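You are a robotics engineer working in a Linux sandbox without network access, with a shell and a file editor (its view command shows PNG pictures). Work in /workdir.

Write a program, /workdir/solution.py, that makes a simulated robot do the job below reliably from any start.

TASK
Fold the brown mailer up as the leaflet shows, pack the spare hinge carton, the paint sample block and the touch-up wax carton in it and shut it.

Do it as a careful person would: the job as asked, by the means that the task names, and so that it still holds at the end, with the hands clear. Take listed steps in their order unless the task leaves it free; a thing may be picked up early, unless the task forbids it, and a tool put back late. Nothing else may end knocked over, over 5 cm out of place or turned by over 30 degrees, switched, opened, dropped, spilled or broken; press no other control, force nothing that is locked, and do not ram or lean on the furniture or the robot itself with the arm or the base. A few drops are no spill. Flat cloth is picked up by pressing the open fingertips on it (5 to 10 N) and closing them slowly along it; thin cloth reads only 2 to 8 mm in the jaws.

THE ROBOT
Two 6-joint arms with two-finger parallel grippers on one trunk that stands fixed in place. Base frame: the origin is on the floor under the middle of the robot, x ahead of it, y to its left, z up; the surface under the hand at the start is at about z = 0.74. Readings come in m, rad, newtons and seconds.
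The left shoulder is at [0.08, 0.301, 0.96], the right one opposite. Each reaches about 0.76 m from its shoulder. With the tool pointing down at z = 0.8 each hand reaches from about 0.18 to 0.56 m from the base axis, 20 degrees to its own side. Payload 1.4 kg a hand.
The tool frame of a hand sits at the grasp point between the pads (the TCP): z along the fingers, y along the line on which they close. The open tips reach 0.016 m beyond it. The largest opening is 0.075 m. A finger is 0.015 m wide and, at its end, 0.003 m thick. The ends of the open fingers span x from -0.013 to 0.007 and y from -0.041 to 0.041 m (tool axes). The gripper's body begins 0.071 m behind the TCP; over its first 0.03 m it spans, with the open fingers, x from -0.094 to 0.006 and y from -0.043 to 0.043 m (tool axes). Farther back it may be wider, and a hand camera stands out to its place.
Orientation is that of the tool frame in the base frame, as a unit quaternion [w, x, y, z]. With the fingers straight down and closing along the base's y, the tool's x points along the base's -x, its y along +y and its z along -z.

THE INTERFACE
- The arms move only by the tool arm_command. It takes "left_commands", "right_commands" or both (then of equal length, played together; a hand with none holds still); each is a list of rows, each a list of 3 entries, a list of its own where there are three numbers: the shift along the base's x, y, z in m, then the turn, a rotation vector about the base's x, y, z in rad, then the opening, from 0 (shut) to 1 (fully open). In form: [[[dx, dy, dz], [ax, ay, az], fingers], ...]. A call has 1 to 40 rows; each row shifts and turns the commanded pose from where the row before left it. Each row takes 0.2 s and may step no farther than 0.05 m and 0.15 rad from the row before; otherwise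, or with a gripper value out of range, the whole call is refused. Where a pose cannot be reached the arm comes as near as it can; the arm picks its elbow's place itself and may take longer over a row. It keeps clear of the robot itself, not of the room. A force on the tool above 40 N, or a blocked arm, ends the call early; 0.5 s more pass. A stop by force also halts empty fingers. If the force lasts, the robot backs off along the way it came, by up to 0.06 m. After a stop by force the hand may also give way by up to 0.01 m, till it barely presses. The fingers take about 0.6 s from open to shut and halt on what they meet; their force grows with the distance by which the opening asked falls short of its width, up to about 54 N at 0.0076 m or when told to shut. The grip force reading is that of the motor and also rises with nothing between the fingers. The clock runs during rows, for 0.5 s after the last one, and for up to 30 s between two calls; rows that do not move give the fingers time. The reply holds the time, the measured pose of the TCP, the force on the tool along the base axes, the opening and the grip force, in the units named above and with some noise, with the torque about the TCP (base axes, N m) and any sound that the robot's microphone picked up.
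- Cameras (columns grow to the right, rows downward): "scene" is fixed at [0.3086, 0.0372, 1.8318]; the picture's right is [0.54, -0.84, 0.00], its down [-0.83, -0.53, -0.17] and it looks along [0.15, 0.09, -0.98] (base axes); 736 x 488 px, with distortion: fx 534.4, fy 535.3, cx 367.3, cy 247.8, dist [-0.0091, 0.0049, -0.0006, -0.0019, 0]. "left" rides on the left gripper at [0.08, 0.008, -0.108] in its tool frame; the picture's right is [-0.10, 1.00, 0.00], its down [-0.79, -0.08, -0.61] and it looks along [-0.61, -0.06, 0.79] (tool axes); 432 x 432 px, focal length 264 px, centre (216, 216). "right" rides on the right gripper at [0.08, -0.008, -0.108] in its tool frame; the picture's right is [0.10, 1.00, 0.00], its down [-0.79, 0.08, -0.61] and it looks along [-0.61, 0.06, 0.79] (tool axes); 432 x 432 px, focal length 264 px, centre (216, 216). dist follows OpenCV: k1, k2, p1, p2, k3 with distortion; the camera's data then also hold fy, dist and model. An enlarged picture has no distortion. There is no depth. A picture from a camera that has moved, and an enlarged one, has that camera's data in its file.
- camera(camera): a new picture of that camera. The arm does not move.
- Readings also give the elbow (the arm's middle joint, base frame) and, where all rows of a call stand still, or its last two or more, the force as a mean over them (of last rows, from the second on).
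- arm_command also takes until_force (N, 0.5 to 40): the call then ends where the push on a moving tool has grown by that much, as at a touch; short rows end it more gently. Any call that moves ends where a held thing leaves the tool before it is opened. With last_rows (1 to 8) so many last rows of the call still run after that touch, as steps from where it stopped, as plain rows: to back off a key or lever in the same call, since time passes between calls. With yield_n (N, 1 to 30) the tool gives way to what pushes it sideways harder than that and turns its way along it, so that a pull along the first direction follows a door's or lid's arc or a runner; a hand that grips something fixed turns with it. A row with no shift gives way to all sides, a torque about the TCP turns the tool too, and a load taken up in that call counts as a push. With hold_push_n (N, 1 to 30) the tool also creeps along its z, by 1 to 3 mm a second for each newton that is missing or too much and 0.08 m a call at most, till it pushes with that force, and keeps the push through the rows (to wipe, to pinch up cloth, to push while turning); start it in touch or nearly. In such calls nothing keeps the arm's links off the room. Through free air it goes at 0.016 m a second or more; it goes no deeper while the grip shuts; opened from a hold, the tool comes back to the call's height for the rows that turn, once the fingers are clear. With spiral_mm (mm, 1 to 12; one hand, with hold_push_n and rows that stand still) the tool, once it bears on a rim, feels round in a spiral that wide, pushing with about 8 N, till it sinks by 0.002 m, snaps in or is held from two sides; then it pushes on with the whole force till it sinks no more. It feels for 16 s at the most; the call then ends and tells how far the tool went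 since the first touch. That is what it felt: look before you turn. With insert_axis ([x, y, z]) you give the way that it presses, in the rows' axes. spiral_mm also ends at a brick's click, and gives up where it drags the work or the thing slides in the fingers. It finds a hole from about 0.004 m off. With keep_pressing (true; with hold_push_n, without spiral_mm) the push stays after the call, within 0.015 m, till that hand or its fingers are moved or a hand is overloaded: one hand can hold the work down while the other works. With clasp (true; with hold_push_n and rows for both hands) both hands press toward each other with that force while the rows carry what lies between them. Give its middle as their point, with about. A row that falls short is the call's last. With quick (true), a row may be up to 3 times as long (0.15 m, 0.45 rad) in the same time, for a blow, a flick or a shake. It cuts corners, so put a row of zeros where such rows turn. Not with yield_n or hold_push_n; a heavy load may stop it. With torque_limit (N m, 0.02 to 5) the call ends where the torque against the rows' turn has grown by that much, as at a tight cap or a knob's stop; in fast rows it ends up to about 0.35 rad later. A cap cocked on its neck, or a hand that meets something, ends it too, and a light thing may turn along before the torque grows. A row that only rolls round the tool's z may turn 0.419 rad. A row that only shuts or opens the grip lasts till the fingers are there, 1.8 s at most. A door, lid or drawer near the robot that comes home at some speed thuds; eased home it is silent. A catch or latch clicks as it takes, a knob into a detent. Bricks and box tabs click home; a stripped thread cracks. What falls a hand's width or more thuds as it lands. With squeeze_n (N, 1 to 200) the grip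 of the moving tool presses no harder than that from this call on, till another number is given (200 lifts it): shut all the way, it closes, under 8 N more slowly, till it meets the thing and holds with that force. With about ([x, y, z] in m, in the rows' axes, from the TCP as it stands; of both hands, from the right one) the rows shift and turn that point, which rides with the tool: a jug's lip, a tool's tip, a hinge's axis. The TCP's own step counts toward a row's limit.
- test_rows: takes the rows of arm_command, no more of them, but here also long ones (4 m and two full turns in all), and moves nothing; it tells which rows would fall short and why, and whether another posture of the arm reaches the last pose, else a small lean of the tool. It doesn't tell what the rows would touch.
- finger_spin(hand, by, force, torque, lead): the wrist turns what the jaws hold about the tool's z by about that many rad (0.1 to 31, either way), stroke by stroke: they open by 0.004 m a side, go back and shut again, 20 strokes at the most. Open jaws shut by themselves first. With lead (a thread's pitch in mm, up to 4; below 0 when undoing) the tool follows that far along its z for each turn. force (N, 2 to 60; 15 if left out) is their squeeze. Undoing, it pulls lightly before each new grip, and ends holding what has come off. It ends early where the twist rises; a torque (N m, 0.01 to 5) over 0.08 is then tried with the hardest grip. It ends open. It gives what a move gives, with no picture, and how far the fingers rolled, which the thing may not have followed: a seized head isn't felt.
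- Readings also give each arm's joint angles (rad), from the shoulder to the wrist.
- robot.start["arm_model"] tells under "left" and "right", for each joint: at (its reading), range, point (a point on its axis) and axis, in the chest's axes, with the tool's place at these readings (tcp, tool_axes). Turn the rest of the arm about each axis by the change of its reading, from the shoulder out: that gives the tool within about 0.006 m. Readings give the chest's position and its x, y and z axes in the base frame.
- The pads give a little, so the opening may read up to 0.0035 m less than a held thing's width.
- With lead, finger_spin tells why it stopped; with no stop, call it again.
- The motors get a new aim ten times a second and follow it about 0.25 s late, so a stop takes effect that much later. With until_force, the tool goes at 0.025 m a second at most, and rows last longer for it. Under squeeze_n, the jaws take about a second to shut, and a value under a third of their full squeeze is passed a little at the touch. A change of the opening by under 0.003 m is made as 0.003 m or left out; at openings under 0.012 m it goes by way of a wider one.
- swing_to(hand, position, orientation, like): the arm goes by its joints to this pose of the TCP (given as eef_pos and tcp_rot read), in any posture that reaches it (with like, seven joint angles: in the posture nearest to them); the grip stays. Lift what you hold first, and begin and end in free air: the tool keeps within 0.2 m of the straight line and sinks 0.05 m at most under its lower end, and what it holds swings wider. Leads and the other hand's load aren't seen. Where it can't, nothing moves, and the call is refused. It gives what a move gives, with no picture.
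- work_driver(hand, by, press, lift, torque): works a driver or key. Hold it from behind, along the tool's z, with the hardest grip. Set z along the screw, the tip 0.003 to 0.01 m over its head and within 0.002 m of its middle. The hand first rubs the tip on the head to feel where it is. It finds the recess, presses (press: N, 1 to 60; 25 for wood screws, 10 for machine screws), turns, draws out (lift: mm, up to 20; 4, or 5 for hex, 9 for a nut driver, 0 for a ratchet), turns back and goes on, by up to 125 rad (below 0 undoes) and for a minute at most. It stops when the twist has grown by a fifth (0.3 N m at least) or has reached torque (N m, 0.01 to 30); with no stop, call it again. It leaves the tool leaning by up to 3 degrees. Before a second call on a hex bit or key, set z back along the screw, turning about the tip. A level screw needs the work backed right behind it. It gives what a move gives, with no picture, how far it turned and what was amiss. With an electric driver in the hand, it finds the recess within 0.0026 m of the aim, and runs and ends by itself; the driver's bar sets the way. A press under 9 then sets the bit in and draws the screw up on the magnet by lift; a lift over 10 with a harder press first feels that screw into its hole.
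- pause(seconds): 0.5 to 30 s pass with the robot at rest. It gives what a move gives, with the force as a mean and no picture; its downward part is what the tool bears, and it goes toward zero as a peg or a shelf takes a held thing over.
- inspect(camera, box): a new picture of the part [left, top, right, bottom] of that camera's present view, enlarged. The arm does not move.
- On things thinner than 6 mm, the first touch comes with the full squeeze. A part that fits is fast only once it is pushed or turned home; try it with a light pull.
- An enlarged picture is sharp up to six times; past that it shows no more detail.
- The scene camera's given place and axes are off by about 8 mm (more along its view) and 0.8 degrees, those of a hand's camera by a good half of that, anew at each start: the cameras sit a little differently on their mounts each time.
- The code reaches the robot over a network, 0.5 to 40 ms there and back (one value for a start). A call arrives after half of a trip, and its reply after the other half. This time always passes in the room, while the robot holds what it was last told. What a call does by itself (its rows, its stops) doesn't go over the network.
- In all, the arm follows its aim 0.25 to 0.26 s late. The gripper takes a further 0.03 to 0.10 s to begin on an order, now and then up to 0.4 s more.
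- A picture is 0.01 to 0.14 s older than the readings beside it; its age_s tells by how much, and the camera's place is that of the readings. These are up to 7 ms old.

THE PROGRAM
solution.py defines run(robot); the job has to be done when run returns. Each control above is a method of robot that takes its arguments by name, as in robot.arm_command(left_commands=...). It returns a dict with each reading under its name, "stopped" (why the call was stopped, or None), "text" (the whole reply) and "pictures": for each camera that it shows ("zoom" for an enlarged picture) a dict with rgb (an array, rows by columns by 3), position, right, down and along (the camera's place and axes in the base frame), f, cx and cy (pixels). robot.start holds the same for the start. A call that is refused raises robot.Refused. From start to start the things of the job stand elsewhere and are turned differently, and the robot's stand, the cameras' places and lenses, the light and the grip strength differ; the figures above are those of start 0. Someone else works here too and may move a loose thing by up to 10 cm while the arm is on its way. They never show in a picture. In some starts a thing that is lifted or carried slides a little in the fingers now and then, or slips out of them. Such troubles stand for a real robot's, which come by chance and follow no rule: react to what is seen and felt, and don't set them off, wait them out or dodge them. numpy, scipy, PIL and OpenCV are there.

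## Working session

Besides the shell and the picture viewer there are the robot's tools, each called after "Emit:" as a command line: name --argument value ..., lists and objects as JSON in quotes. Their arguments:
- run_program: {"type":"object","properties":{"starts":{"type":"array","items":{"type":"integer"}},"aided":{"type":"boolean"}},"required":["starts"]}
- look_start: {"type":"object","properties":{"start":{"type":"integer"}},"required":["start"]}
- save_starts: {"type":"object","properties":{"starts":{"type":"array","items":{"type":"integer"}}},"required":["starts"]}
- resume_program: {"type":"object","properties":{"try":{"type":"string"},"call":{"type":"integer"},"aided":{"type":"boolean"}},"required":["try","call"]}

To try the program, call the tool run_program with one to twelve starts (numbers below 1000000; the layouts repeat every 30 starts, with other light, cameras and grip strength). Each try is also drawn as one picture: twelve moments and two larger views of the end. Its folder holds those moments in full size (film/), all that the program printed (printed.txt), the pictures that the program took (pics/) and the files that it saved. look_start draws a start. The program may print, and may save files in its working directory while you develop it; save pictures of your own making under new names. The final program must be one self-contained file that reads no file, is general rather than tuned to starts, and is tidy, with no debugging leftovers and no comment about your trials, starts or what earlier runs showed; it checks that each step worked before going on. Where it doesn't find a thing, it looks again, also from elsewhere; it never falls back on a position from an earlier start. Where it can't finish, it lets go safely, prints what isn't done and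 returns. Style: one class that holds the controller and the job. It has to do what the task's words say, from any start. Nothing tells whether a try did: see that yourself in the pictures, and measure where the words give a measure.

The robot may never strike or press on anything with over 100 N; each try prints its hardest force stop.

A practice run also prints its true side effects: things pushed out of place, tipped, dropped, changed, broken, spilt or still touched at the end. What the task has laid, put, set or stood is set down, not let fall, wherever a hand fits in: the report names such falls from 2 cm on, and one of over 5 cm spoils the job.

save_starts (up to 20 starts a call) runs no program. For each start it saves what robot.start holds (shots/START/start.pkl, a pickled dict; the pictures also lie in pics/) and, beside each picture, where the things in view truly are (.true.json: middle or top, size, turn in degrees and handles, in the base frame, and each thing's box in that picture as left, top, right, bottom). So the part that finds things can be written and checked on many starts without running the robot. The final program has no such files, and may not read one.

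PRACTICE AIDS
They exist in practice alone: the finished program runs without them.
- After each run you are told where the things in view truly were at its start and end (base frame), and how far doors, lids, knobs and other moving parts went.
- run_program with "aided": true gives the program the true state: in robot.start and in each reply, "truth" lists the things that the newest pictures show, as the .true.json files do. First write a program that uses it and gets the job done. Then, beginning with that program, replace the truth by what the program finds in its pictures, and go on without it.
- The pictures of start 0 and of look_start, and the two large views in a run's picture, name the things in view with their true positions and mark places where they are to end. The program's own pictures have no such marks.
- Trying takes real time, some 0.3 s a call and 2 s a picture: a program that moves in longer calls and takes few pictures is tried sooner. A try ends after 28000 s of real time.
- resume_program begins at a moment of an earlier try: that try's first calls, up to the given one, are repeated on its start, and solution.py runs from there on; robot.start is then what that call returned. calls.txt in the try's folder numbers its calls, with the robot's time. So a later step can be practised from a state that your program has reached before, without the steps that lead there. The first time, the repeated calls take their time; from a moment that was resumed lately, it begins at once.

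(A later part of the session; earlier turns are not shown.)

```bash
cd /workdir; ls; ls src dev; wc -l src/* dev/*.py; ls runs | tail -5
```

```text
dev
pics
runs
shots
solution.py
src
start0
dev:
build.py
cal1.py
cal2.py
cal3.py
dev.py
dry.py
dry2.py
dryall.sh
e1.py
e2.py
e3.py
e4.py
e5.py
e6.py
e7.py
e8.py
e9.py
ed.py
f1.py
f2.py
g1.py
g2.py
g3.py
g4.py
g5.py
g6.py
g7.py
g8.py
geo.py
h1.py
h10.py
h11.py
h12.py
h13.py
h14.py
h15.py
h2.py
h3.py
h4.py
h5.py
h6.py
h7.py
h8.py
h9.py
i1.py
i2.py
j1.py
j2.py
j3.py
j4.py
j5.py
k1.py
k2.py
k3.py
k4.py
k5.py
k6.py
k7.py
k8.py
k9.py
l1.py
l2.py
lg.py
lib.py
lk.py
look.py
m1.py
m2.py
mk.sh
mont.py
n1.py
n2.py
n3.py
n4.py
opt.py
plot.py
prims.py
r.py
r.sh
show.py
snap.py
t0.py
t1.py
t2.py
t3.py
t4.py
t5.py
util.py
vis.py

src:
calib.py
find.py
goods.py
head.py
init.py
job.py
lid.py
look.py
motion.py
sides.py
sight.py
walls.py
   120 src/calib.py
   108 src/find.py
   177 src/goods.py
   162 src/head.py
    15 src/init.py
   194 src/job.py
   133 src/lid.py
    90 src/look.py
   216 src/motion.py
   162 src/sides.py
   190 src/sight.py
   169 src/walls.py
     8 dev/build.py
    21 dev/cal1.py
    57 dev/cal2.py
    17 dev/cal3.py
   137 dev/dev.py
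    53 dev/dry.py
    46 dev/dry2.py
    13 dev/e1.py
    18 dev/e2.py
    12 dev/e3.py
    12 dev/e4.py
    11 dev/e5.py
    23 dev/e6.py
    17 dev/e7.py
    21 dev/e8.py
    16 dev/e9.py
    23 dev/ed.py
    25 dev/f1.py
    20 dev/f2.py
    13 dev/g1.py
    27 dev/g2.py
    23 dev/g3.py
    28 dev/g4.py
    12 dev/g5.py
    16 dev/g6.py
    20 dev/g7.py
     8 dev/g8.py
    55 dev/geo.py
     6 dev/h1.py
    14 dev/h10.py
    12 dev/h11.py
    10 dev/h12.py
    12 dev/h13.py
    13 dev/h14.py
    13 dev/h15.py
     5 dev/h2.py
     9 dev/h3.py
    10 dev/h4.py
     7 dev/h5.py
    17 dev/h6.py
     7 dev/h7.py
     9 dev/h8.py
     7 dev/h9.py
    10 dev/i1.py
     7 dev/i2.py
    11 dev/j1.py
    16 dev/j2.py
     9 dev/j3.py
     8 dev/j4.py
    19 dev/j5.py
    11 dev/k1.py
    12 dev/k2.py
     8 dev/k3.py
    12 dev/k4.py
     4 dev/k5.py
     8 dev/k6.py
     5 dev/k7.py
     4 dev/k8.py
     7 dev/k9.py
     5 dev/l1.py
     5 dev/l2.py
    19 dev/lg.py
   183 dev/lib.py
    36 dev/lk.py
     3 dev/look.py
    23 dev/m1.py
    14 dev/m2.py
    18 dev/mont.py
    17 dev/n1.py
     6 dev/n2.py
     6 dev/n3.py
     3 dev/n4.py
    29 dev/opt.py
    14 dev/plot.py
   854 dev/prims.py
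     1 dev/r.py
     6 dev/show.py
     6 dev/snap.py
    20 dev/t0.py
    24 dev/t1.py
    20 dev/t2.py
     9 dev/t3.py
    19 dev/t4.py
    46 dev/t5.py
    14 dev/util.py
    22 dev/vis.py
  4212 total
119_start1
119_start20
119_start5
119_start8
120_start1
```

```bash
cd /workdir; cat src/head.py src/init.py src/motion.py
```

```text
"""Folds a roll-end mailer from its flat blank, packs three things into it and shuts it.

Mailer frame: u runs along the long walls, v from the front wall toward the lid, z up from the table.
Lengths are in metres and angles in degrees, unless a name says otherwise.
"""
import contextlib
import itertools
import math
import re
from types import SimpleNamespace

import cv2
import numpy as np
from scipy.ndimage import gaussian_filter1d
from scipy.optimize import least_squares, minimize
from scipy.spatial.transform import Rotation

X, Y, Z = np.eye(3)
HANDS = ('left', 'right')
SIDE = {'left': '-', 'right': '+'}
CAMERAS = (*HANDS, 'scene')
TABLE = 0.74
TIP = 0.016
CARD = 0.003
OPEN = 0.075
EYE, SIGHT = np.array([0.08, 0, -0.124]), np.array([-0.44, 0, 0.9])  # a hand's camera from its fingertips, and its clear view
UPRIGHT = 87.5  # the long walls have to stand within 2.5 degrees of this for a side wall to roll in

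# Per moving joint: its motor's stiffness in N m / rad and lag in rad; then what its reading misses: the play in rad,
# the droop in rad for each metre that the hand hangs out, and the share of the motor's lag that the link yields too.
JOINTS = [0, 1, 3, 4, 5, 6]
STIFFNESS = np.array([80, 80, 80, 10, 10, 10.0])
FRICTION = np.array([0.005, 0.021, 0.017, 0.015, 0.013, 0.011])
SAG = np.array([0, 0.001, -0.005, 0, 0, 0])
PLAY = np.array([0.0023, 0.0009, 0.0003, 0.0006, 0.0012, 0.0014])
DROOP = np.array([0, 0.022, 0.014, 0.095, 0.135, 0])
YIELD = 0.1

# Outer points of a hand, from its fingertips: the tips, its body, its camera and the wrist.
HAND = np.array([[0, 0, 0], [-0.094, 0.05, -0.09], [-0.094, -0.05, -0.09], [0.006, 0.05, -0.09], [0.006, -0.05, -0.09],
                 [0.1, 0, -0.135], [-0.07, 0, -0.22], [-0.02, 0, -0.22]])

# Length, width and height of the things to pack.
HINGE, PAINT, WAX = 'spare hinge carton', 'paint sample block', 'touch-up wax carton'
GOODS = {HINGE: (0.085, 0.048, 0.020), PAINT: (0.080, 0.050, 0.016), WAX: (0.080, 0.030, 0.018)}
LABEL = (0.048, 0.014)
SLOTS = {HINGE: 0.042, PAINT: -0.041, WAX: 0.0}

# The blank, in mm: parent, a point on the crease, the way the panel runs from it, and its outline.
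EAR = [(100, 64.5), (154, 64.8), (157, 68), (157, 109), (132, 122.5), (100, 124.5)]
WING = [(92, 128), (107, 131), (122, 142), (136, 158), (147, 178), (147, 219), (92, 238)]
PANELS = {
    'base': (None, (0, 0), (0, 1), [(-103.2, -61.5), (103.2, -61.5), (103.2, 61.5), (-103.2, 61.5)]),
    'front': ('base', (0, -61.5), (0, -1), [(-100, -61.5), (100, -61.5), (100, -126), (-100, -126)]),
    'back': ('base', (0, 61.5), (0, 1), [(-100, 61.5), (100, 61.5), (100, 126.3), (-100, 126.3)]),
    'lid': ('back', (0, 126.3), (0, 1), [(-92, 126.3), (92, 126.3), (92, 246.1), (-92, 246.1)]),
    'flap': ('lid', (0, 246.1), (0, 1), [(-87, 246.1), (87, 246.1), (87, 285), (82, 298), (69, 303),
                                         (-69, 303), (-82, 298), (-87, 285)]),
    **{name + side: (parent if parent in ('base', 'front', 'back', 'lid') else parent + side,
                     (s * crease, 0), (s, 0), [(s * u, v) for u, v in outline])
       for side, s in (('-', -1), ('+', 1))
       for name, parent, crease, outline in (
           ('front ear', 'front', 100, [(u, -v) for u, v in EAR]),
           ('back ear', 'back', 100, EAR),
           ('wing', 'lid', 92, WING),
           ('outer', 'base', 103.2, [(103.2, -62.8), (168.2, -62.8), (168.2, 62.8), (103.2, 62.8)]),
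           ('top', 'outer', 168.2, [(168.2, -59.5), (175.2, -59.5), (175.2, 59.5), (168.2, 59.5)]),
           ('inner', 'top', 175.2, [(175.2, -59.5), (237.7, -56.5), (237.7, 56.5), (175.2, 59.5)]))}}
NAMES = list(PANELS)
CUT, CREASE, SLOT = range(3)

# Points (u, v) near the rim of the flat blank, where fingertips can slide and turn it.
HOLDS = [(s * u, v) for s in (-1, 1) for u, v in (
    (0.2, 0), (0.135, 0), (0.128, 0.092), (0.128, -0.092), (0.118, 0.19), (0.06, 0.27), (0.07, -0.095))]


def sin(a):
    return np.sin(np.radians(a))


def cos(a):
    return np.cos(np.radians(a))


def unit(v):
    return np.asarray(v, float) / np.linalg.norm(v, axis=-1, keepdims=True)


def spin(vector):
    """The rotation matrix of a rotation vector in rad."""
    return cv2.Rodrigues(np.asarray(vector, float))[0]


def turn(axis, angle):
    return spin(unit(axis) * math.radians(angle))


def rotvec(R):
    return Rotation.from_matrix(R).as_rotvec()


def dots(a, b):
    return (a * b).sum(-1)


def wrap(a, period=360):
    return (a + period / 2) % period - period / 2


def heading(a):
    return np.array([cos(a), sin(a), 0])


def outward(h):
    """The level direction from the robot's middle to the side of hand h."""
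    return Y if h == 'left' else -Y


def other(h):
    return 'right' if h == 'left' else 'left'


def polar(d, angle):
    """The radial and tangential directions of a panel that lay along d and is raised by angle."""
    return cos(angle) * d + sin(angle) * Z, cos(angle) * Z - sin(angle) * d


def lean(d, angle, x):
    """The axes of a hand that points down, with its wrist leaning toward d and its camera on the side x."""
    z = -cos(angle) * Z - sin(angle) * unit(d)
    x = unit(x - z * (z @ x))
    return np.stack([x, np.cross(z, x), z], 1)


def near_side(d):
    """The level direction square to d on the robot's side."""
    x = np.cross(Z, d)
    return x if x[0] < 0 else -x


def stance(d, angle, back=0, twist=0):
    """A hand that closes along d, leans toward d, is then tipped back toward the robot and rolled about its fingers."""
    x = near_side(d)
    return turn(np.cross(Z, x), back) @ lean(d, angle, x) @ turn(Z, twist)


def slant(d, angle):
    """A hand that leans toward d; when low, it is rolled to keep its body off the table."""
    x = near_side(d)
    return turn(np.cross(d, x), np.clip(angle - 55, 0, 20)) @ lean(d, angle, x)


def corner(R, d):
    """The point of the shut fingertips that leads along d, from their middle."""
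    points = np.array([R @ [x, y, 0] for x in (-0.007, 0.006) for y in (-0.003, 0.003)])
    weights = np.exp(points @ d / 0.001)
    return weights @ points / weights.sum()


def to(p=None, R=None, width=None, force=(0, 0, 0), rows=None):
    """A waypoint of the fingertips: place, axes, opening (None keeps each), the push in N and the rows to take."""
    return SimpleNamespace(p=p, R=R, width=width, force=np.array(force, float), rows=rows)
    """The controller and the job."""

    def __init__(self, robot):
        self.robot, self.reading = robot, robot.start
        self.clicks, self.calibrated, self.carried = 0, False, None
        self.arms = {h: self.build_arm(h) for h in HANDS}
        self.errors = np.zeros(12 * len(CAMERAS) + 6)
        self.stand = np.zeros(3)
        self.box, self.table, self.rng = None, None, np.random.default_rng(0)
        self.doubt, self.loose, self.goods = np.zeros(len(NAMES) + 5), np.ones(len(NAMES)), {}
        self.cut_pieces()
        self.scene = self.prepare(robot.start['pictures']['scene'])
        for h in HANDS:
            self.take_pose(h)
            self.arms[h].sent = self.measured(h)
    # ---- Moving the arms ----

    def build_arm(self, h):
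        """The model of one arm; calibrate finds the offsets of its joints."""
        model, chest = self.reading['arm_model'][h], np.array(self.reading['chest position'])
        arm = SimpleNamespace(
            at=np.array(model['at'])[JOINTS], limits=np.array(model['range'])[JOINTS].T, offset=np.zeros(6),
            points=np.array(model['point'])[JOINTS] + chest, axes=unit(np.array(model['axis'])[JOINTS]),
            R=Rotation.from_matrix(np.array(model['tool_axes']).T).as_matrix(), slip=np.zeros(6))
        arm.tip = np.array(model['tcp']) + chest + TIP * arm.R[:, 2]
        return arm

    def joints(self, h):
        """The true joint angles."""
        arm, q = self.arms[h], self.joint_readings(h)
        return q + arm.offset + self.bend(h, q) - YIELD * (arm.pull - q)

    def width(self, h):
        return self.reading[h + '_gripper_width']

    def forward(self, h, q, stand=None):
        """Fingertips, tool axes, and a point on each joint's axis with that axis. stand: the trunk's tilts and rise."""
        arm, stand = self.arms[h], self.stand if stand is None else stand
        R, points, axes = spin([stand[0], stand[1], 0]), [], []
        t = (0.92 + stand[2]) * Z - 0.92 * R[:, 2]
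        for point, axis, angle in zip(arm.points, arm.axes, q - arm.at):
            points.append(R @ point + t)
            axes.append(R @ axis)
            Q = spin(axes[-1] * angle)
            R, t = Q @ R, Q @ (t - points[-1]) + points[-1]
        return R @ arm.tip + t, R @ arm.R, np.array(points), np.array(axes)

    def inverse(self, h, p, R, q):
        """The joint angles nearest to q that give this pose, and by how much they miss it."""
        for _ in range(60):
            tip, Q, points, axes = self.forward(h, q)
            error = np.r_[p - tip, 0.2 * cv2.Rodrigues(R @ Q.T)[0].ravel()]
            if np.linalg.norm(error) < 1e-4:
                break
            J = np.r_[np.cross(axes, tip - points).T, 0.2 * axes.T]
            step = np.linalg.solve(J.T @ J + 1e-4 * np.eye(6), J.T @ error)
            q = np.clip(q + step * min(1, 0.4 / np.abs(step).max()), *(self.arms[h].limits + self.arms[h].offset))
        return q, np.linalg.norm(error)

    def posture(self, h, p, R, margin=0.0):
        """Joint angles that give this pose with that much room to their limits, or None."""
        arm = self.arms[h]
        low, high = arm.limits + arm.offset
        for roll in (arm.q[5], 1.5, -1.5):
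            q, miss = self.inverse(h, p, R, np.r_[arm.q[:5], roll])
            if miss < 0.002 and min(*(q - low), *(high - q)) >= margin:
                return q
        return None

    def tip(self, h):
        return self.forward(h, self.joints(h))[0]

    def take_pose(self, h):
        """Plans on from where the arm is."""
        arm = self.arms[h]
        arm.pull = self.joint_readings(h)
        arm.q = self.joints(h)
        arm.goal = to(*self.forward(h, arm.q)[:2], self.width(h))

    def aim(self, h, p, R, force, behind):
        """The TCP pose to command so that the soft joints bring the fingertips to this pose and push with force."""
        arm = self.arms[h]
        q, miss = self.inverse(h, p, R, arm.q)
        if miss > 0.004:
            raise RuntimeError(f'the {h} hand cannot reach {np.round(p, 2)}')
        arm.slip, arm.q = np.clip(arm.slip + (q - arm.q) / 0.002, -1, 1), q
        _, _, points, axes = self.forward(h, q)
        torque = np.cross(axes, p - behind * R[:, 2] - points) @ force
        arm.pull = q - arm.offset - self.bend(h, q) + (1 + YIELD) * torque / STIFFNESS
        q = np.clip(arm.pull + FRICTION * arm.slip + SAG, arm.limits[0] + 0.003, arm.limits[1] - 0.003)
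        p, R = self.forward(h, q, np.zeros(3))[:2]
        return p - TIP * R[:, 2], R

    def move(self, paths, speed=0.025, rate=0.1, wait=0, behind=0, **options):
        """Moves the hands together through their waypoints, at speed m and rate rad a row, then waits so many rows.

        The push acts at the fingertips, or that far behind them."""
        paths = {h: path if isinstance(path, list) else [path] for h, path in paths.items()}
        goals, steps = {h: self.arms[h].goal for h in paths}, []
        for i in range(max(map(len, paths.values()))):
            legs, count = {}, 1
            for h, path in paths.items():
                a, b = goals[h], path[i] if i < len(path) else to(force=goals[h].force)
                goals[h] = to(a.p if b.p is None else np.array(b.p), a.R if b.R is None else b.R,
                              a.width if b.width is None else b.width, b.force)
                legs[h] = a, goals[h], rotvec(goals[h].R @ a.R.T)
                count = max(count, b.rows or math.ceil(max(np.linalg.norm(goals[h].p - a.p) / speed,
                                                           np.linalg.norm(legs[h][2]) / rate) - 1e-6))
            steps += [{h: to(a.p + k * (b.p - a.p), spin(k * r) @ a.R, b.width, a.force + k * (b.force - a.force))
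                       for h, (a, b, r) in legs.items()} for k in np.arange(1, count + 1) / count]
        before = {h: dict(vars(self.arms[h])) for h in paths}
        try:
            steps = [{h: (*self.aim(h, w.p, w.R, w.force, behind), w.width) for h, w in step.items()} for step in steps]
        except RuntimeError:
            for h in paths:
                vars(self.arms[h]).update(before[h])
            raise
        for h in paths:
            self.arms[h].goal = goals[h]
        self.send(steps + steps[-1:] * wait, options)

    def send(self, steps, options):
        """Plays a list of commanded poses. Raises if the robot stops short of them."""
        while steps:
            rows, reached = {h: [] for h in steps[0]}, []
            for i, step in enumerate(steps):
                legs = {h: (p - self.arms[h].sent[0], rotvec(R @ self.arms[h].sent[1].T)) for h, (p, R, _) in step.items()}
                count = math.ceil(max(max(np.linalg.norm(d) / 0.049, np.linalg.norm(r) / 0.149, 0.5) for d, r in legs.values()))
                if len(reached) + count > 40:
                    break
                reached += [i] * count
                for h, leg in legs.items():
                    shift, roll = np.round(np.array(leg) / count, 4)
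                    rows[h] += [[shift.tolist(), roll.tolist(), float(np.clip(step[h][2] / OPEN, 0, 1))]] * count
                    p, R = self.arms[h].sent
                    self.arms[h].sent = p + count * shift, spin(count * roll) @ R
            self.reading = self.robot.arm_command(**{h + '_commands': r for h, r in rows.items()}, **options)
            self.clicks += self.reading.get('heard', '').count('click')
            stop = self.reading['stopped'] or next((v for k, v in self.reading.items() if 'out of reach' in k), None)
            if not stop:
                steps = steps[reached[-1] + 1:]
                continue
            still = {h: (*self.arms[h].sent, self.arms[h].goal.width) for h in HANDS if h not in rows}
            for h in HANDS if self.reading['stopped'] else rows:
                self.arms[h].sent = self.measured(h)
            if 'held thing' not in stop:
                raise RuntimeError(stop)
            row = min(int(re.search(r'row (\d+)', stop)[1]), len(reached))
            steps = [{**still, **step} for step in steps[reached[row - 1]:]]

    def track(self, h, path, load=None, limit=6, gain=0.6, level=False, speed=0.01, **options):
        """Follows a path one waypoint at a time and adds the load, up to limit N, that makes up for the lag."""
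        load, count = np.zeros(3) if load is None else load, 2 if level else 3
        for w in path:
            force = w.force + load
            force[:2] *= min(1, limit / max(np.linalg.norm(force[:2]), 1e-6))
            force[2] = w.force[2] + np.clip(load[2], -4, 5)
            self.move({h: to(w.p, w.R, w.width, force, w.rows)}, speed, **options)
            tip, _, points, axes = self.forward(h, self.joints(h))
            lag, J = (self.arms[h].goal.p - tip)[:count], np.cross(axes, tip - points).T[:count]
            if np.linalg.norm(lag) > 0.03:
                raise RuntimeError(f'the {h} hand is blocked')
            load = force - w.force + gain * np.pad(np.linalg.solve(J * (1 + YIELD) / STIFFNESS @ J.T, lag), (0, 3 - count))
        return load

    def joint_path(self, h, q, width=None):
        start = self.arms[h].q
        count = int(np.abs(q - start).max() / 0.3) + 1
        return [to(*self.forward(h, start + k * (q - start))[:2], width) for k in np.arange(1, count + 1) / count]

    def swing(self, h, p, R, width=None):
        """Goes to a pose through free air, turning each joint steadily."""
        q = self.posture(h, p, R)
        if q is None:
            raise RuntimeError(f'the {h} hand cannot reach {np.round(p, 2)}')
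        self.move({h: self.joint_path(h, q, width)}, 0.04, 0.14)

    def shift(self, h, *steps, speed=0.025):
        """Takes the push off a hand and moves it by these steps."""
        self.move({h: [to(rows=2)] + [to(p) for p in self.arms[h].goal.p + np.cumsum(steps, 0)]}, speed)

    def pause(self, seconds):
        self.reading = self.robot.pause(seconds=seconds)

    def anchor(self, h):
        """Makes the commanded pose known again, by naming it outright."""
        self.take_pose(h)
        p, R = self.arms[h].sent = self.measured(h)
        self.reading = self.robot.swing_to(hand=h, position=p.tolist(), like=self.reading[h + '_joint angles'],
                                           orientation=np.roll(Rotation.from_matrix(R).as_quat(), 1).tolist())

    def rest(self, *hands):
        """Lifts the hands and takes them to the sides, out of the scene camera's way."""
        paths = {}
        for h in hands:
            goal = self.arms[h].goal
            self.move({h: to(np.maximum(goal.p, [-1, -1, TABLE + 0.11]))}, 0.04)
            q = self.posture(h, 0.17 * X + 0.55 * outward(h) + (TABLE + 0.2) * Z, lean(X, 0, -0.5 * X - outward(h)))
            paths[h] = self.joint_path(h, q)
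        self.move(paths, 0.04, 0.14)

    def joint_readings(self, h):
        return np.array(self.reading[h + '_joint angles'])[JOINTS]

    def bend(self, h, q):
        """How far each link stands beyond its motor when the hand touches nothing."""
        tip, R, points, axes = self.forward(h, q)
        return DROOP * np.cross(tip + R @ [-0.04, 0, -0.1] - points, axes)[:, 2] - PLAY * self.arms[h].slip

    def free_air(self, p, R, height):
        """Whether the hand is that high over the table, and clear of the trunk and of what stands behind the work."""
        body = p + HAND @ R.T
        trunk = (body[:, 0] < 0.21) & (np.abs(body[:, 1]) < 0.47) & (body[:, 2] < 0.94)
        return body[:, 2].min() > TABLE + height and body[:, 0].max() < self.table.far - 0.03 and not trunk.any()

    def reachable(self, h, path):
        """Whether the arm can follow these poses from where it is, clear of the trunk."""
        q = self.arms[h].q
        for w in path:
            q, miss = self.inverse(h, w.p, w.R, q)
            if miss > 0.002 or not self.free_air(w.p, w.R, 0):
                return False
        return True

    def press(self, h, p, R, force, height=0.03):
        """Sets the shut fingertips on p from above and pushes with force."""
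        self.move({h: to(p + height * Z, R, 0)}, 0.04, 0.14)
        self.move({h: [to(p), to(force=force, rows=3)]}, 0.015)

    def measured(self, h):
        return np.array(self.reading[h + '_eef_pos']), Rotation.from_quat(np.roll(self.reading[h + '_tcp_rot'], -1)).as_matrix()
```

```bash
cd /workdir; cat src/sight.py src/find.py
```

```text
    # ---- Seeing the mailer ----

    def cut_pieces(self):
        """Cuts the blank's edges, creases and slots into short pieces that can be sought in a picture."""
        rows, self.sides = [], []
        for k, (parent, hinge, out, outline) in enumerate(PANELS.values()):
            corners = np.array(outline, float)
            children = [c for c in PANELS.values() if c[0] == NAMES[k]]
            sides = []
            for a, b in zip(corners, np.roll(corners, -1, 0)):
                normal = unit([b[1] - a[1], a[0] - b[0]])
                normal *= np.sign(normal @ (a - corners.mean(0)))
                sides.append([*normal, -normal @ a / 1000])
                own = parent and normal @ out < -0.999
                if not own and any(normal @ c[2] > 0.999 for c in children):
                    continue
                count = round(np.linalg.norm(b - a) / 20)
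                for i in range(count):
                    p, q = (a + (b - a) * (i + f) / count for f in (0.06, 0.94))
                    notch = NAMES[k] == 'front' and not own and min(abs(p[0]), abs(q[0])) < 10
                    if not notch:
                        rows.append([k, CREASE if own else CUT, *p, *q, *normal])
            self.sides.append(sides + sides[:1] * (8 - len(sides)))
        rows += [[0, SLOT, u, v - 12, u, v + 12, 1, 0] for u in (-96.8, 96.8) for v in (-32.4, 32.4)]
        rows = np.array(rows)
        self.sides = np.array(self.sides)
        self.owner, self.kind = rows[:, :2].T.astype(int)
        self.ends = np.pad(rows[:, 2:6].reshape(-1, 2, 2) / 1000, ((0, 0), (0, 0), (0, 1)))
        self.outward = np.pad(rows[:, 6:], ((0, 0), (0, 1)))
        self.parent = np.array([NAMES.index(p[0] or 'base') for p in PANELS.values()])
        self.hinge = np.array([[*p[1], 0] for p in PANELS.values()]) / 1000
        self.axis = np.cross([[*p[2], 0] for p in PANELS.values()], Z)
        self.carries = np.eye(len(NAMES))
        for k in range(1, len(NAMES)):
            self.carries[k] += self.carries[self.parent[k]]

    def panel_frames(self, box):
        """The place of every panel for the state box: u, v, z of the base, its yaw and two tilts, then the folds."""
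        R = [turn(Z, box[3]) @ spin(np.radians([box[4], box[5], 0]))]
        t = [box[:3] + (TABLE + CARD / 2) * Z]
        for k in range(1, len(NAMES)):
            Q, up = turn(self.axis[k], box[5 + k]), self.parent[k]
            R.append(R[up] @ Q)
            t.append(t[up] + R[up] @ (self.hinge[k] - Q @ self.hinge[k]))
        return np.array(R), np.array(t)

    def hidden(self, points, eye, R, t):
        """Which points a panel hides from the eye."""
        p = np.einsum('pkj,kji->pki', points[:, None] - t, R)
        e = np.einsum('kj,kji->ki', eye - t, R)
        share = p[..., 2] / (p[..., 2] - e[:, 2] + 1e-12)
        hit = p + share[..., None] * (e - p)
        hit[..., 2] = 1
        inside = np.einsum('pki,ksi->pks', hit, self.sides).max(2) < 0.0003
        return (inside & (share < 1) & (share * np.linalg.norm(e - p, axis=2) > 0.0045)).any(1)

    def lines(self, view, box, wanted=True):
        """The pieces that the camera should see: where they lie in the picture and how they should look."""
        R, t = self.panel_frames(box)
        own, kind, crease = self.owner, self.kind, self.kind == CREASE
        ends = np.einsum('nij,nej->nei', R[own], self.ends) + t[own, None]
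        middle, along = ends.mean(1), unit(ends[:, 1] - ends[:, 0])
        ray = unit(view.eye - middle)
        face, other = R[own, :, 2], R[self.parent[own], :, 2]
        outward = np.einsum('nij,nj->ni', R[own], self.outward)
        across = unit(np.cross(along, ray))
        fold = box[5 + own]
        front, behind = dots(face, ray) > 0, dots(other, ray) > 0
        band = (kind == SLOT) | ((kind == CUT) & (dots(outward, ray) > 0.1))
        flat = crease & (np.abs(fold) < 25)
        shift = face * np.where(front, CARD / 2, -CARD / 2)[:, None] * (~band | (kind == SLOT))[:, None]
        inner = unit(face + other + 1e-9) * np.sign(fold + 1e-9)[:, None]
        hollow = (front == (fold > 0)) & (behind == (fold > 0))
        reach = CARD / 2 * np.where(hollow, 1 / np.maximum(cos(fold / 2), 0.4), -1)
        shift[crease & ~flat] = (inner * reach[:, None])[crease & ~flat]
        width = np.where(kind == SLOT, 0.004 * dots(outward, across), CARD * dots(face, across))
        width = np.abs(np.where(flat, 0.008 * dots(outward, across), width))
        ends, middle = ends + shift[:, None], middle + shift
        local = (ends - view.eye) @ view.axes
        depth = np.maximum(local[..., 2], 0.01)
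        pixels = view.f * local[..., :2] / depth[..., None] + view.centre
        size = np.array(view.shade.shape[::-1])
        keep = wanted & (depth.min(1) > 0.03) & ((pixels > 2) & (pixels < size - 3)).all((1, 2))
        keep &= (np.linalg.norm(pixels[:, 1] - pixels[:, 0], axis=1) > 6) & (front | ~(flat | (kind == SLOT)))
        keep[keep] = ~self.hidden(middle[keep], view.eye, R, t)
        pixels, middle, depth = pixels[keep], middle[keep], depth[keep].mean(1)
        normal = unit(pixels[:, 1] - pixels[:, 0])[:, ::-1] * [1, -1]
        slope = np.c_[normal, -dots(normal, pixels.mean(1) - view.centre) / view.f]
        slope = (slope * view.f / depth[:, None]) @ view.axes.T
        pivots, axes = np.einsum('kij,kj->ki', R, self.hinge) + t, np.einsum('kij,kj->ki', R, self.axis)
        folds = dots(np.cross(middle[:, None] - pivots, slope[:, None]), axes) * self.carries[own[keep]]
        turns = np.cross(middle - t[0], slope) @ np.stack([Z, R[0, :, 0], R[0, :, 1]], 1)
        return SimpleNamespace(
            piece=np.flatnonzero(keep), pixels=pixels, normal=normal, band=band[keep], flat=flat[keep],
            width=width[keep] * view.f / depth, by_box=np.c_[slope, np.radians(np.c_[turns, folds[:, 1:]])],
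            by_eye=-np.c_[slope, np.cross(middle - view.eye, slope)], blur=np.where(crease[keep], 0.0005, 0.0003) * view.f / depth)

    @staticmethod
    def evidence(view, lines, reach):
        """For each line and each sideways offset up to reach pixels: how much likelier than chance it lies there."""
        pad = 12
        offsets = np.arange(-reach - pad, reach + pad + 1)
        a, b = lines.pixels[:, :1], lines.pixels[:, 1:]
        grid = (a + np.linspace(0, 1, 14)[:, None] * (b - a))[:, :, None] + offsets[:, None] * lines.normal[:, None, None]
        grid = (grid - 0.5).astype(np.float32).reshape(-1, len(offsets), 2)
        shade, blind = (cv2.remap(im, grid, None, cv2.INTER_LINEAR, borderValue=1).reshape(len(a), 14, -1)
                        for im in (view.shade, view.blind))
        slope = np.gradient(shade, axis=2)
        trimmed = np.sort(slope, axis=1)[:, 2:-2].mean(1)
        step = np.abs(trimmed - gaussian_filter1d(trimmed, 4, axis=1))
        busy = np.abs(slope).mean(1)
        busy = np.maximum(busy - np.median(busy, axis=1, keepdims=True), 0)
        rows, at = np.arange(len(a))[:, None], np.arange(pad, len(offsets) - pad)

        def aside(table, by):
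            x = at + by[:, None]
            i = np.floor(x).astype(int)
            return table[rows, i] * (i + 1 - x) + table[rows, i + 1] * (x - i)

        half = np.clip(lines.width / 2, 1, pad - 2)
        band = np.sqrt(aside(busy, half) * aside(busy, -half))
        level = gaussian_filter1d(shade.mean(1), 0.8, axis=1)
        valley = np.maximum(np.minimum(aside(level, half + 1), aside(level, -half - 1)) - level[:, at], 0)
        strength = np.where(lines.flat[:, None], np.minimum(valley / 0.015, 2.2),
                            np.where(lines.band[:, None], np.maximum(band / 0.012, np.minimum(valley / 0.03, 3)), step[:, at] / 0.004))
        score = np.log1p(strength ** 2) ** 2
        seen = blind.max(1)[:, at] < 0.5
        usual = ((score * seen).sum(1, keepdims=True) + 10) / (seen.sum(1, keepdims=True) + 10)
        return np.where(seen, 0.25 + 0.75 * score / usual, 1)

    @staticmethod
    def best_match(odds, slopes, blur, start, tries, scatter):
        """The unknowns, in units of their spread, that put most lines on edges; the lines were drawn for start."""
        reach, count = odds.shape[1] // 2, len(start)
        offsets, rows = np.arange(-reach, reach + 1.0), np.arange(len(odds))
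        x = start + scatter * np.random.default_rng(0).normal(size=(tries, count)) * (np.arange(tries) > 0)[:, None]
        for width in [w for w in (6, 4, 2.5, 1.5) if w < reach / 4] + [0.9]:
            mass = gaussian_filter1d(odds, width, axis=1, mode='nearest')
            edge = gaussian_filter1d(odds - 0.24, width, axis=1, mode='nearest')
            pull = gaussian_filter1d((odds - 0.24) * offsets, width, axis=1, mode='nearest') / edge
            for _ in range(5):
                at = (x - start) @ slopes.T
                i = np.clip(np.round(at).astype(int) + reach, 0, 2 * reach)
                weight = (edge / (mass + 1))[rows, i] * (np.abs(at) < reach) / (0.6 * width ** 2 + blur ** 2)
                weighted = slopes.T * weight[:, None]
                stiffness = weighted @ slopes + np.eye(count)
                x = np.linalg.solve(stiffness, weighted @ (pull[rows, i] + slopes @ start)[..., None])[..., 0]
        gain = np.log(mass[rows, i]) * (np.abs(at) < reach)
        best = np.argmax(gain.sum(1) - dots(x, x) / 2)
        return x[best], stiffness[best], gain[best]

    def prepare(self, picture):
        """A picture as log brightness and as blueness against the wood, with masks of wood or card and of the robot."""
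        rgb = np.asarray(picture['rgb'], np.float32)
        view = SimpleNamespace(
            shade=cv2.GaussianBlur(np.log(rgb.mean(2) + 12), (0, 0), 0.6), f=picture['f'],
            centre=np.array([picture['cx'], picture['cy']]), eye=np.array(picture['position'], float),
            axes=Rotation.from_matrix(np.array([picture[k] for k in ('right', 'down', 'along')]).T).as_matrix())
        soft = np.log(cv2.GaussianBlur(rgb, (0, 0), 0.8) + 4)
        tint, light = soft[..., 2] - soft[..., 0], soft.mean(2)
        cells = self.plan(view, np.dstack([tint, light, np.ones_like(tint)]), np.array([0.5, 0, TABLE]), 80, 0.01)
        cells = cells[cells[..., 2] > 0.999]
        cells = cells if len(cells) > 100 else np.dstack([tint, light]).reshape(-1, 2)
        wood = np.median(cells[np.abs(cells[:, 0] - np.percentile(cells[:, 0], 25) - 0.02) < 0.08], axis=0)
        view.tint = tint - wood[0]
        view.wood = np.abs(view.tint) < 0.2
        grey = ((view.tint > 0.2) & (view.tint - 0.3 * (light - wood[1]) > 0.4)).astype(np.uint8)
        view.blind = cv2.dilate(cv2.morphologyEx(grey, cv2.MORPH_OPEN, np.ones((5, 5))), np.ones((9, 9))).astype(np.float32)
        return view

    def fit(self, views, box, box_spread, eye_spreads):
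        """Moves the cameras and the mailer's state till the model lies on the pictures' edges.

        The columns of all spreads are the same independent unknowns, each of unit variance."""
        x = np.zeros(box_spread.shape[1])
        for stage, (tries, scatter) in enumerate(((128, 1), (16, 0.3), (1, 0), (1, 0))):
            moved = [self.nudged(view, spread @ x) for view, spread in zip(views, eye_spreads)]
            lines = [self.lines(view, box + box_spread @ x) for view in moved]
            slopes = np.concatenate([l.by_box @ box_spread + l.by_eye @ e for l, e in zip(lines, eye_spreads)])
            if len(slopes) < 4:
                return SimpleNamespace(box=box, score=0)
            reach = 16 - 2 * stage if stage else int(np.clip(3 * np.percentile(np.linalg.norm(slopes, axis=1), 80), 10, 45))
            odds = np.concatenate([self.evidence(view, l, reach) for view, l in zip(moved, lines) if len(l.piece)])
            x, stiffness, gain = self.best_match(odds, slopes, np.concatenate([l.blur for l in lines]), x, tries, scatter)
        return SimpleNamespace(box=box + box_spread @ x, score=gain.sum() - x @ x / 2, x=x, stiffness=stiffness, gain=gain,
                               lines=lines, views=[self.nudged(view, spread @ x) for view, spread in zip(views, eye_spreads)])

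    @staticmethod
    def nudged(view, move):
        return SimpleNamespace(**{**vars(view), 'eye': view.eye + move[:3], 'axes': spin(move[3:]) @ view.axes})
    # ---- Finding things ----

    def view(self, camera, target=None, radius=None):
        """A new picture, enlarged round target if that is given, with the camera's place corrected."""
        if target is None:
            picture = self.robot.camera(camera=camera)['pictures'][camera]
        else:
            whole = self.view(camera) if camera in HANDS else self.scene
            eye, axes = (whole.eye, whole.axes) if camera in HANDS else self.true_eye(camera, 0, 0, whole.eye, whole.axes, self.errors)[:2]
            local, size = (target - eye) @ axes, whole.shade.shape[::-1]
            half = np.minimum(whole.f * radius / local[2], np.array(size) / 2)
            middle = np.clip(whole.f * local[:2] / local[2] + whole.centre, half, size - half)
            box = [int(x) for x in (*(middle - half), *(middle + half))]
            picture = self.robot.inspect(camera=camera, box=box)['pictures']['zoom']
        view = self.prepare(picture)
        read = (self.joint_readings(camera), self.joints(camera) - self.arms[camera].offset) if camera in HANDS else (0, 0)
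        view.given = camera, *read, view.eye, view.axes
        view.eye, view.axes = self.true_eye(*view.given, self.errors)[:2]
        return view

    @staticmethod
    def plan(view, image, centre, size, step, yaw=0):
        """The image on the level plane through centre, size cells wide: columns run along yaw, rows square to it."""
        a, b = step * heading(yaw), step * heading(yaw + 90)
        lens = np.array([[view.f, 0, view.centre[0] - 0.5], [0, view.f, view.centre[1] - 0.5], [0, 0, 1]])
        H = lens @ view.axes.T @ np.stack([a, b, centre - size // 2 * (a + b) - view.eye], 1)
        ahead = H[2, 0] * np.arange(size) + H[2, 1] * np.arange(size)[:, None] + H[2, 2] > 0
        flat = cv2.warpPerspective(image.astype(np.float32), H, (size, size), flags=cv2.INTER_LINEAR | cv2.WARP_INVERSE_MAP)
        flat[~ahead] = 0
        return flat

    def survey(self):
        """Finds the table's near edge and the foot of what stands behind the work."""
        view, step, size = self.view('scene'), 0.005, 320
        bare = self.plan(view, view.wood, np.array([0.5, 0, TABLE]), size, step) > 0.5
        labels = cv2.connectedComponents(cv2.morphologyEx(bare.astype(np.uint8), cv2.MORPH_OPEN, np.ones((5, 5))))[1]
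        taken = (labels != np.argmax(np.bincount(labels[labels > 0]))).astype(np.uint8)
        taken = cv2.morphologyEx(taken, cv2.MORPH_OPEN, np.ones((25, 25))) > 0
        y = (np.arange(size) - size // 2) * step
        x = y + 0.5
        near = np.median(x[np.argmax(~taken[np.abs(y) < 0.45], axis=1)])
        behind = taken[np.abs(y) < 0.3] & (x > near + 0.35) | (x > 1)
        self.table = SimpleNamespace(near=near, far=x[np.argmax(behind, axis=1)].min())

    def blank_candidates(self, view, centre, span, yaws):
        """The likeliest places (x, y, yaw) of the flat blank within span of centre, by its dark lines."""
        step, half = 0.002, 156
        stencils = np.zeros((2, 2 * half + 1, 2 * half + 1), np.float32)
        for (a, b), kind in zip(np.round(self.ends[..., :2] / step).astype(int) + half, self.kind):
            run = np.abs(b - a)
            if run.min() <= 1:
                cv2.line(stencils[int(run[1] > run[0])], a.tolist(), b.tolist(), 4 if kind == SLOT else 1)
        reach, found = round(span / step), []
        wood = cv2.erode(cv2.morphologyEx(view.wood.astype(np.uint8), cv2.MORPH_CLOSE, np.ones((7, 7))), np.ones((5, 5)))
        for yaw in yaws:
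            shade, mask = (self.plan(view, im, centre, 2 * (half + reach) + 1, step, yaw) for im in (view.shade, wood))
            score = 0
            for across, stencil in enumerate(stencils):
                level = gaussian_filter1d(shade, 4, axis=1 - across)
                valley = np.clip((gaussian_filter1d(level, 2.5, axis=across) - level) / 0.01, 0, 2.5)
                valley = gaussian_filter1d(valley, 1.2, axis=across)
                valley = (valley - gaussian_filter1d(valley, 6, axis=across)) * mask
                score = score + cv2.matchTemplate(valley.astype(np.float32), stencil, cv2.TM_CCORR)
            _, best, _, (i, j) = cv2.minMaxLoc(score)
            found.append((best, *(centre + step * ((i - reach) * heading(yaw) + (j - reach) * heading(yaw + 90)))[:2], yaw))
        return [f[1:] for f in sorted(found, reverse=True)[:4]]

    def seek_blank(self, view, centre, span, yaws, eye_spread):
        """The best fit among the candidates."""
        fits = [self.fit([view], np.r_[x, y, 0, yaw, np.zeros(len(NAMES) + 1)], np.zeros((len(NAMES) + 5, 6)), [eye_spread])
                for x, y, yaw in self.blank_candidates(view, centre, span, yaws)]
        return max(fits, key=lambda f: f.score)

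    def spot_goods(self, view, name, around, span, floor=0.0):
        """The middle of the underside and the yaw of a thing that shows whole within span of around, or None."""
        length, width, height = GOODS[name]
        step, size = 0.001, 2 * round(span / 0.001) + 121
        bottom, top = (np.array([*around[:2], TABLE + floor + z]) for z in (0, height))
        if name == PAINT:
            shade = self.plan(view, view.shade, top, size, step)
            ground = cv2.morphologyEx(shade, cv2.MORPH_OPEN, np.ones((23, 23)))
            mask = (shade - ground > 0.55) & (ground > 1) & (self.plan(view, view.tint, top, size, step) > 0.15)
            length, width = LABEL
        else:
            colour = cv2.morphologyEx(self.coloured(view, name), cv2.MORPH_OPEN, np.ones((2, 2)), anchor=(0, 0))
            upper, lower = (cv2.morphologyEx(self.plan(view, colour, p, size, step), cv2.MORPH_CLOSE, np.ones((17, 17)))
                            for p in (top, bottom))
            mask = np.minimum(upper, lower) > 0.5
        found = []
        for blob in cv2.findContours(cv2.morphologyEx(mask.astype(np.uint8), cv2.MORPH_CLOSE, np.ones((5, 5))),
                                     cv2.RETR_EXTERNAL, cv2.CHAIN_APPROX_SIMPLE)[0]:
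            middle, (a, b), yaw = cv2.minAreaRect(blob)
            a, b, yaw = (a, b, yaw) if a > b else (b, a, yaw + 90)
            misfit = max(abs((a + 1) * step - length), abs((b + 1) * step - width))
            place = bottom + step * np.r_[np.array(middle) - size // 2, 0]
            if misfit > 0.008 or cv2.contourArea(cv2.convexHull(blob)) < 0.78 * a * b:
                continue
            if name == PAINT:
                around_label = self.plan(view, view.tint, place + height * Z, 141, step, yaw)
                if (around_label[50:91, 35:106] < 0.1).mean() > 0.35 or (around_label < 0.15).mean() < 0.35:
                    continue
            found.append((misfit, place, yaw))
        return min(found, key=lambda f: f[0])[1:] if found else None

    @staticmethod
    def coloured(view, name):
        """Where a picture has the colour of that thing: blue, yellow or grey."""
        return {HINGE: view.tint > 0.52, WAX: view.tint < -0.27, PAINT: (view.tint > 0.2) & (view.tint < 0.52)}[name].astype(np.uint8)
```

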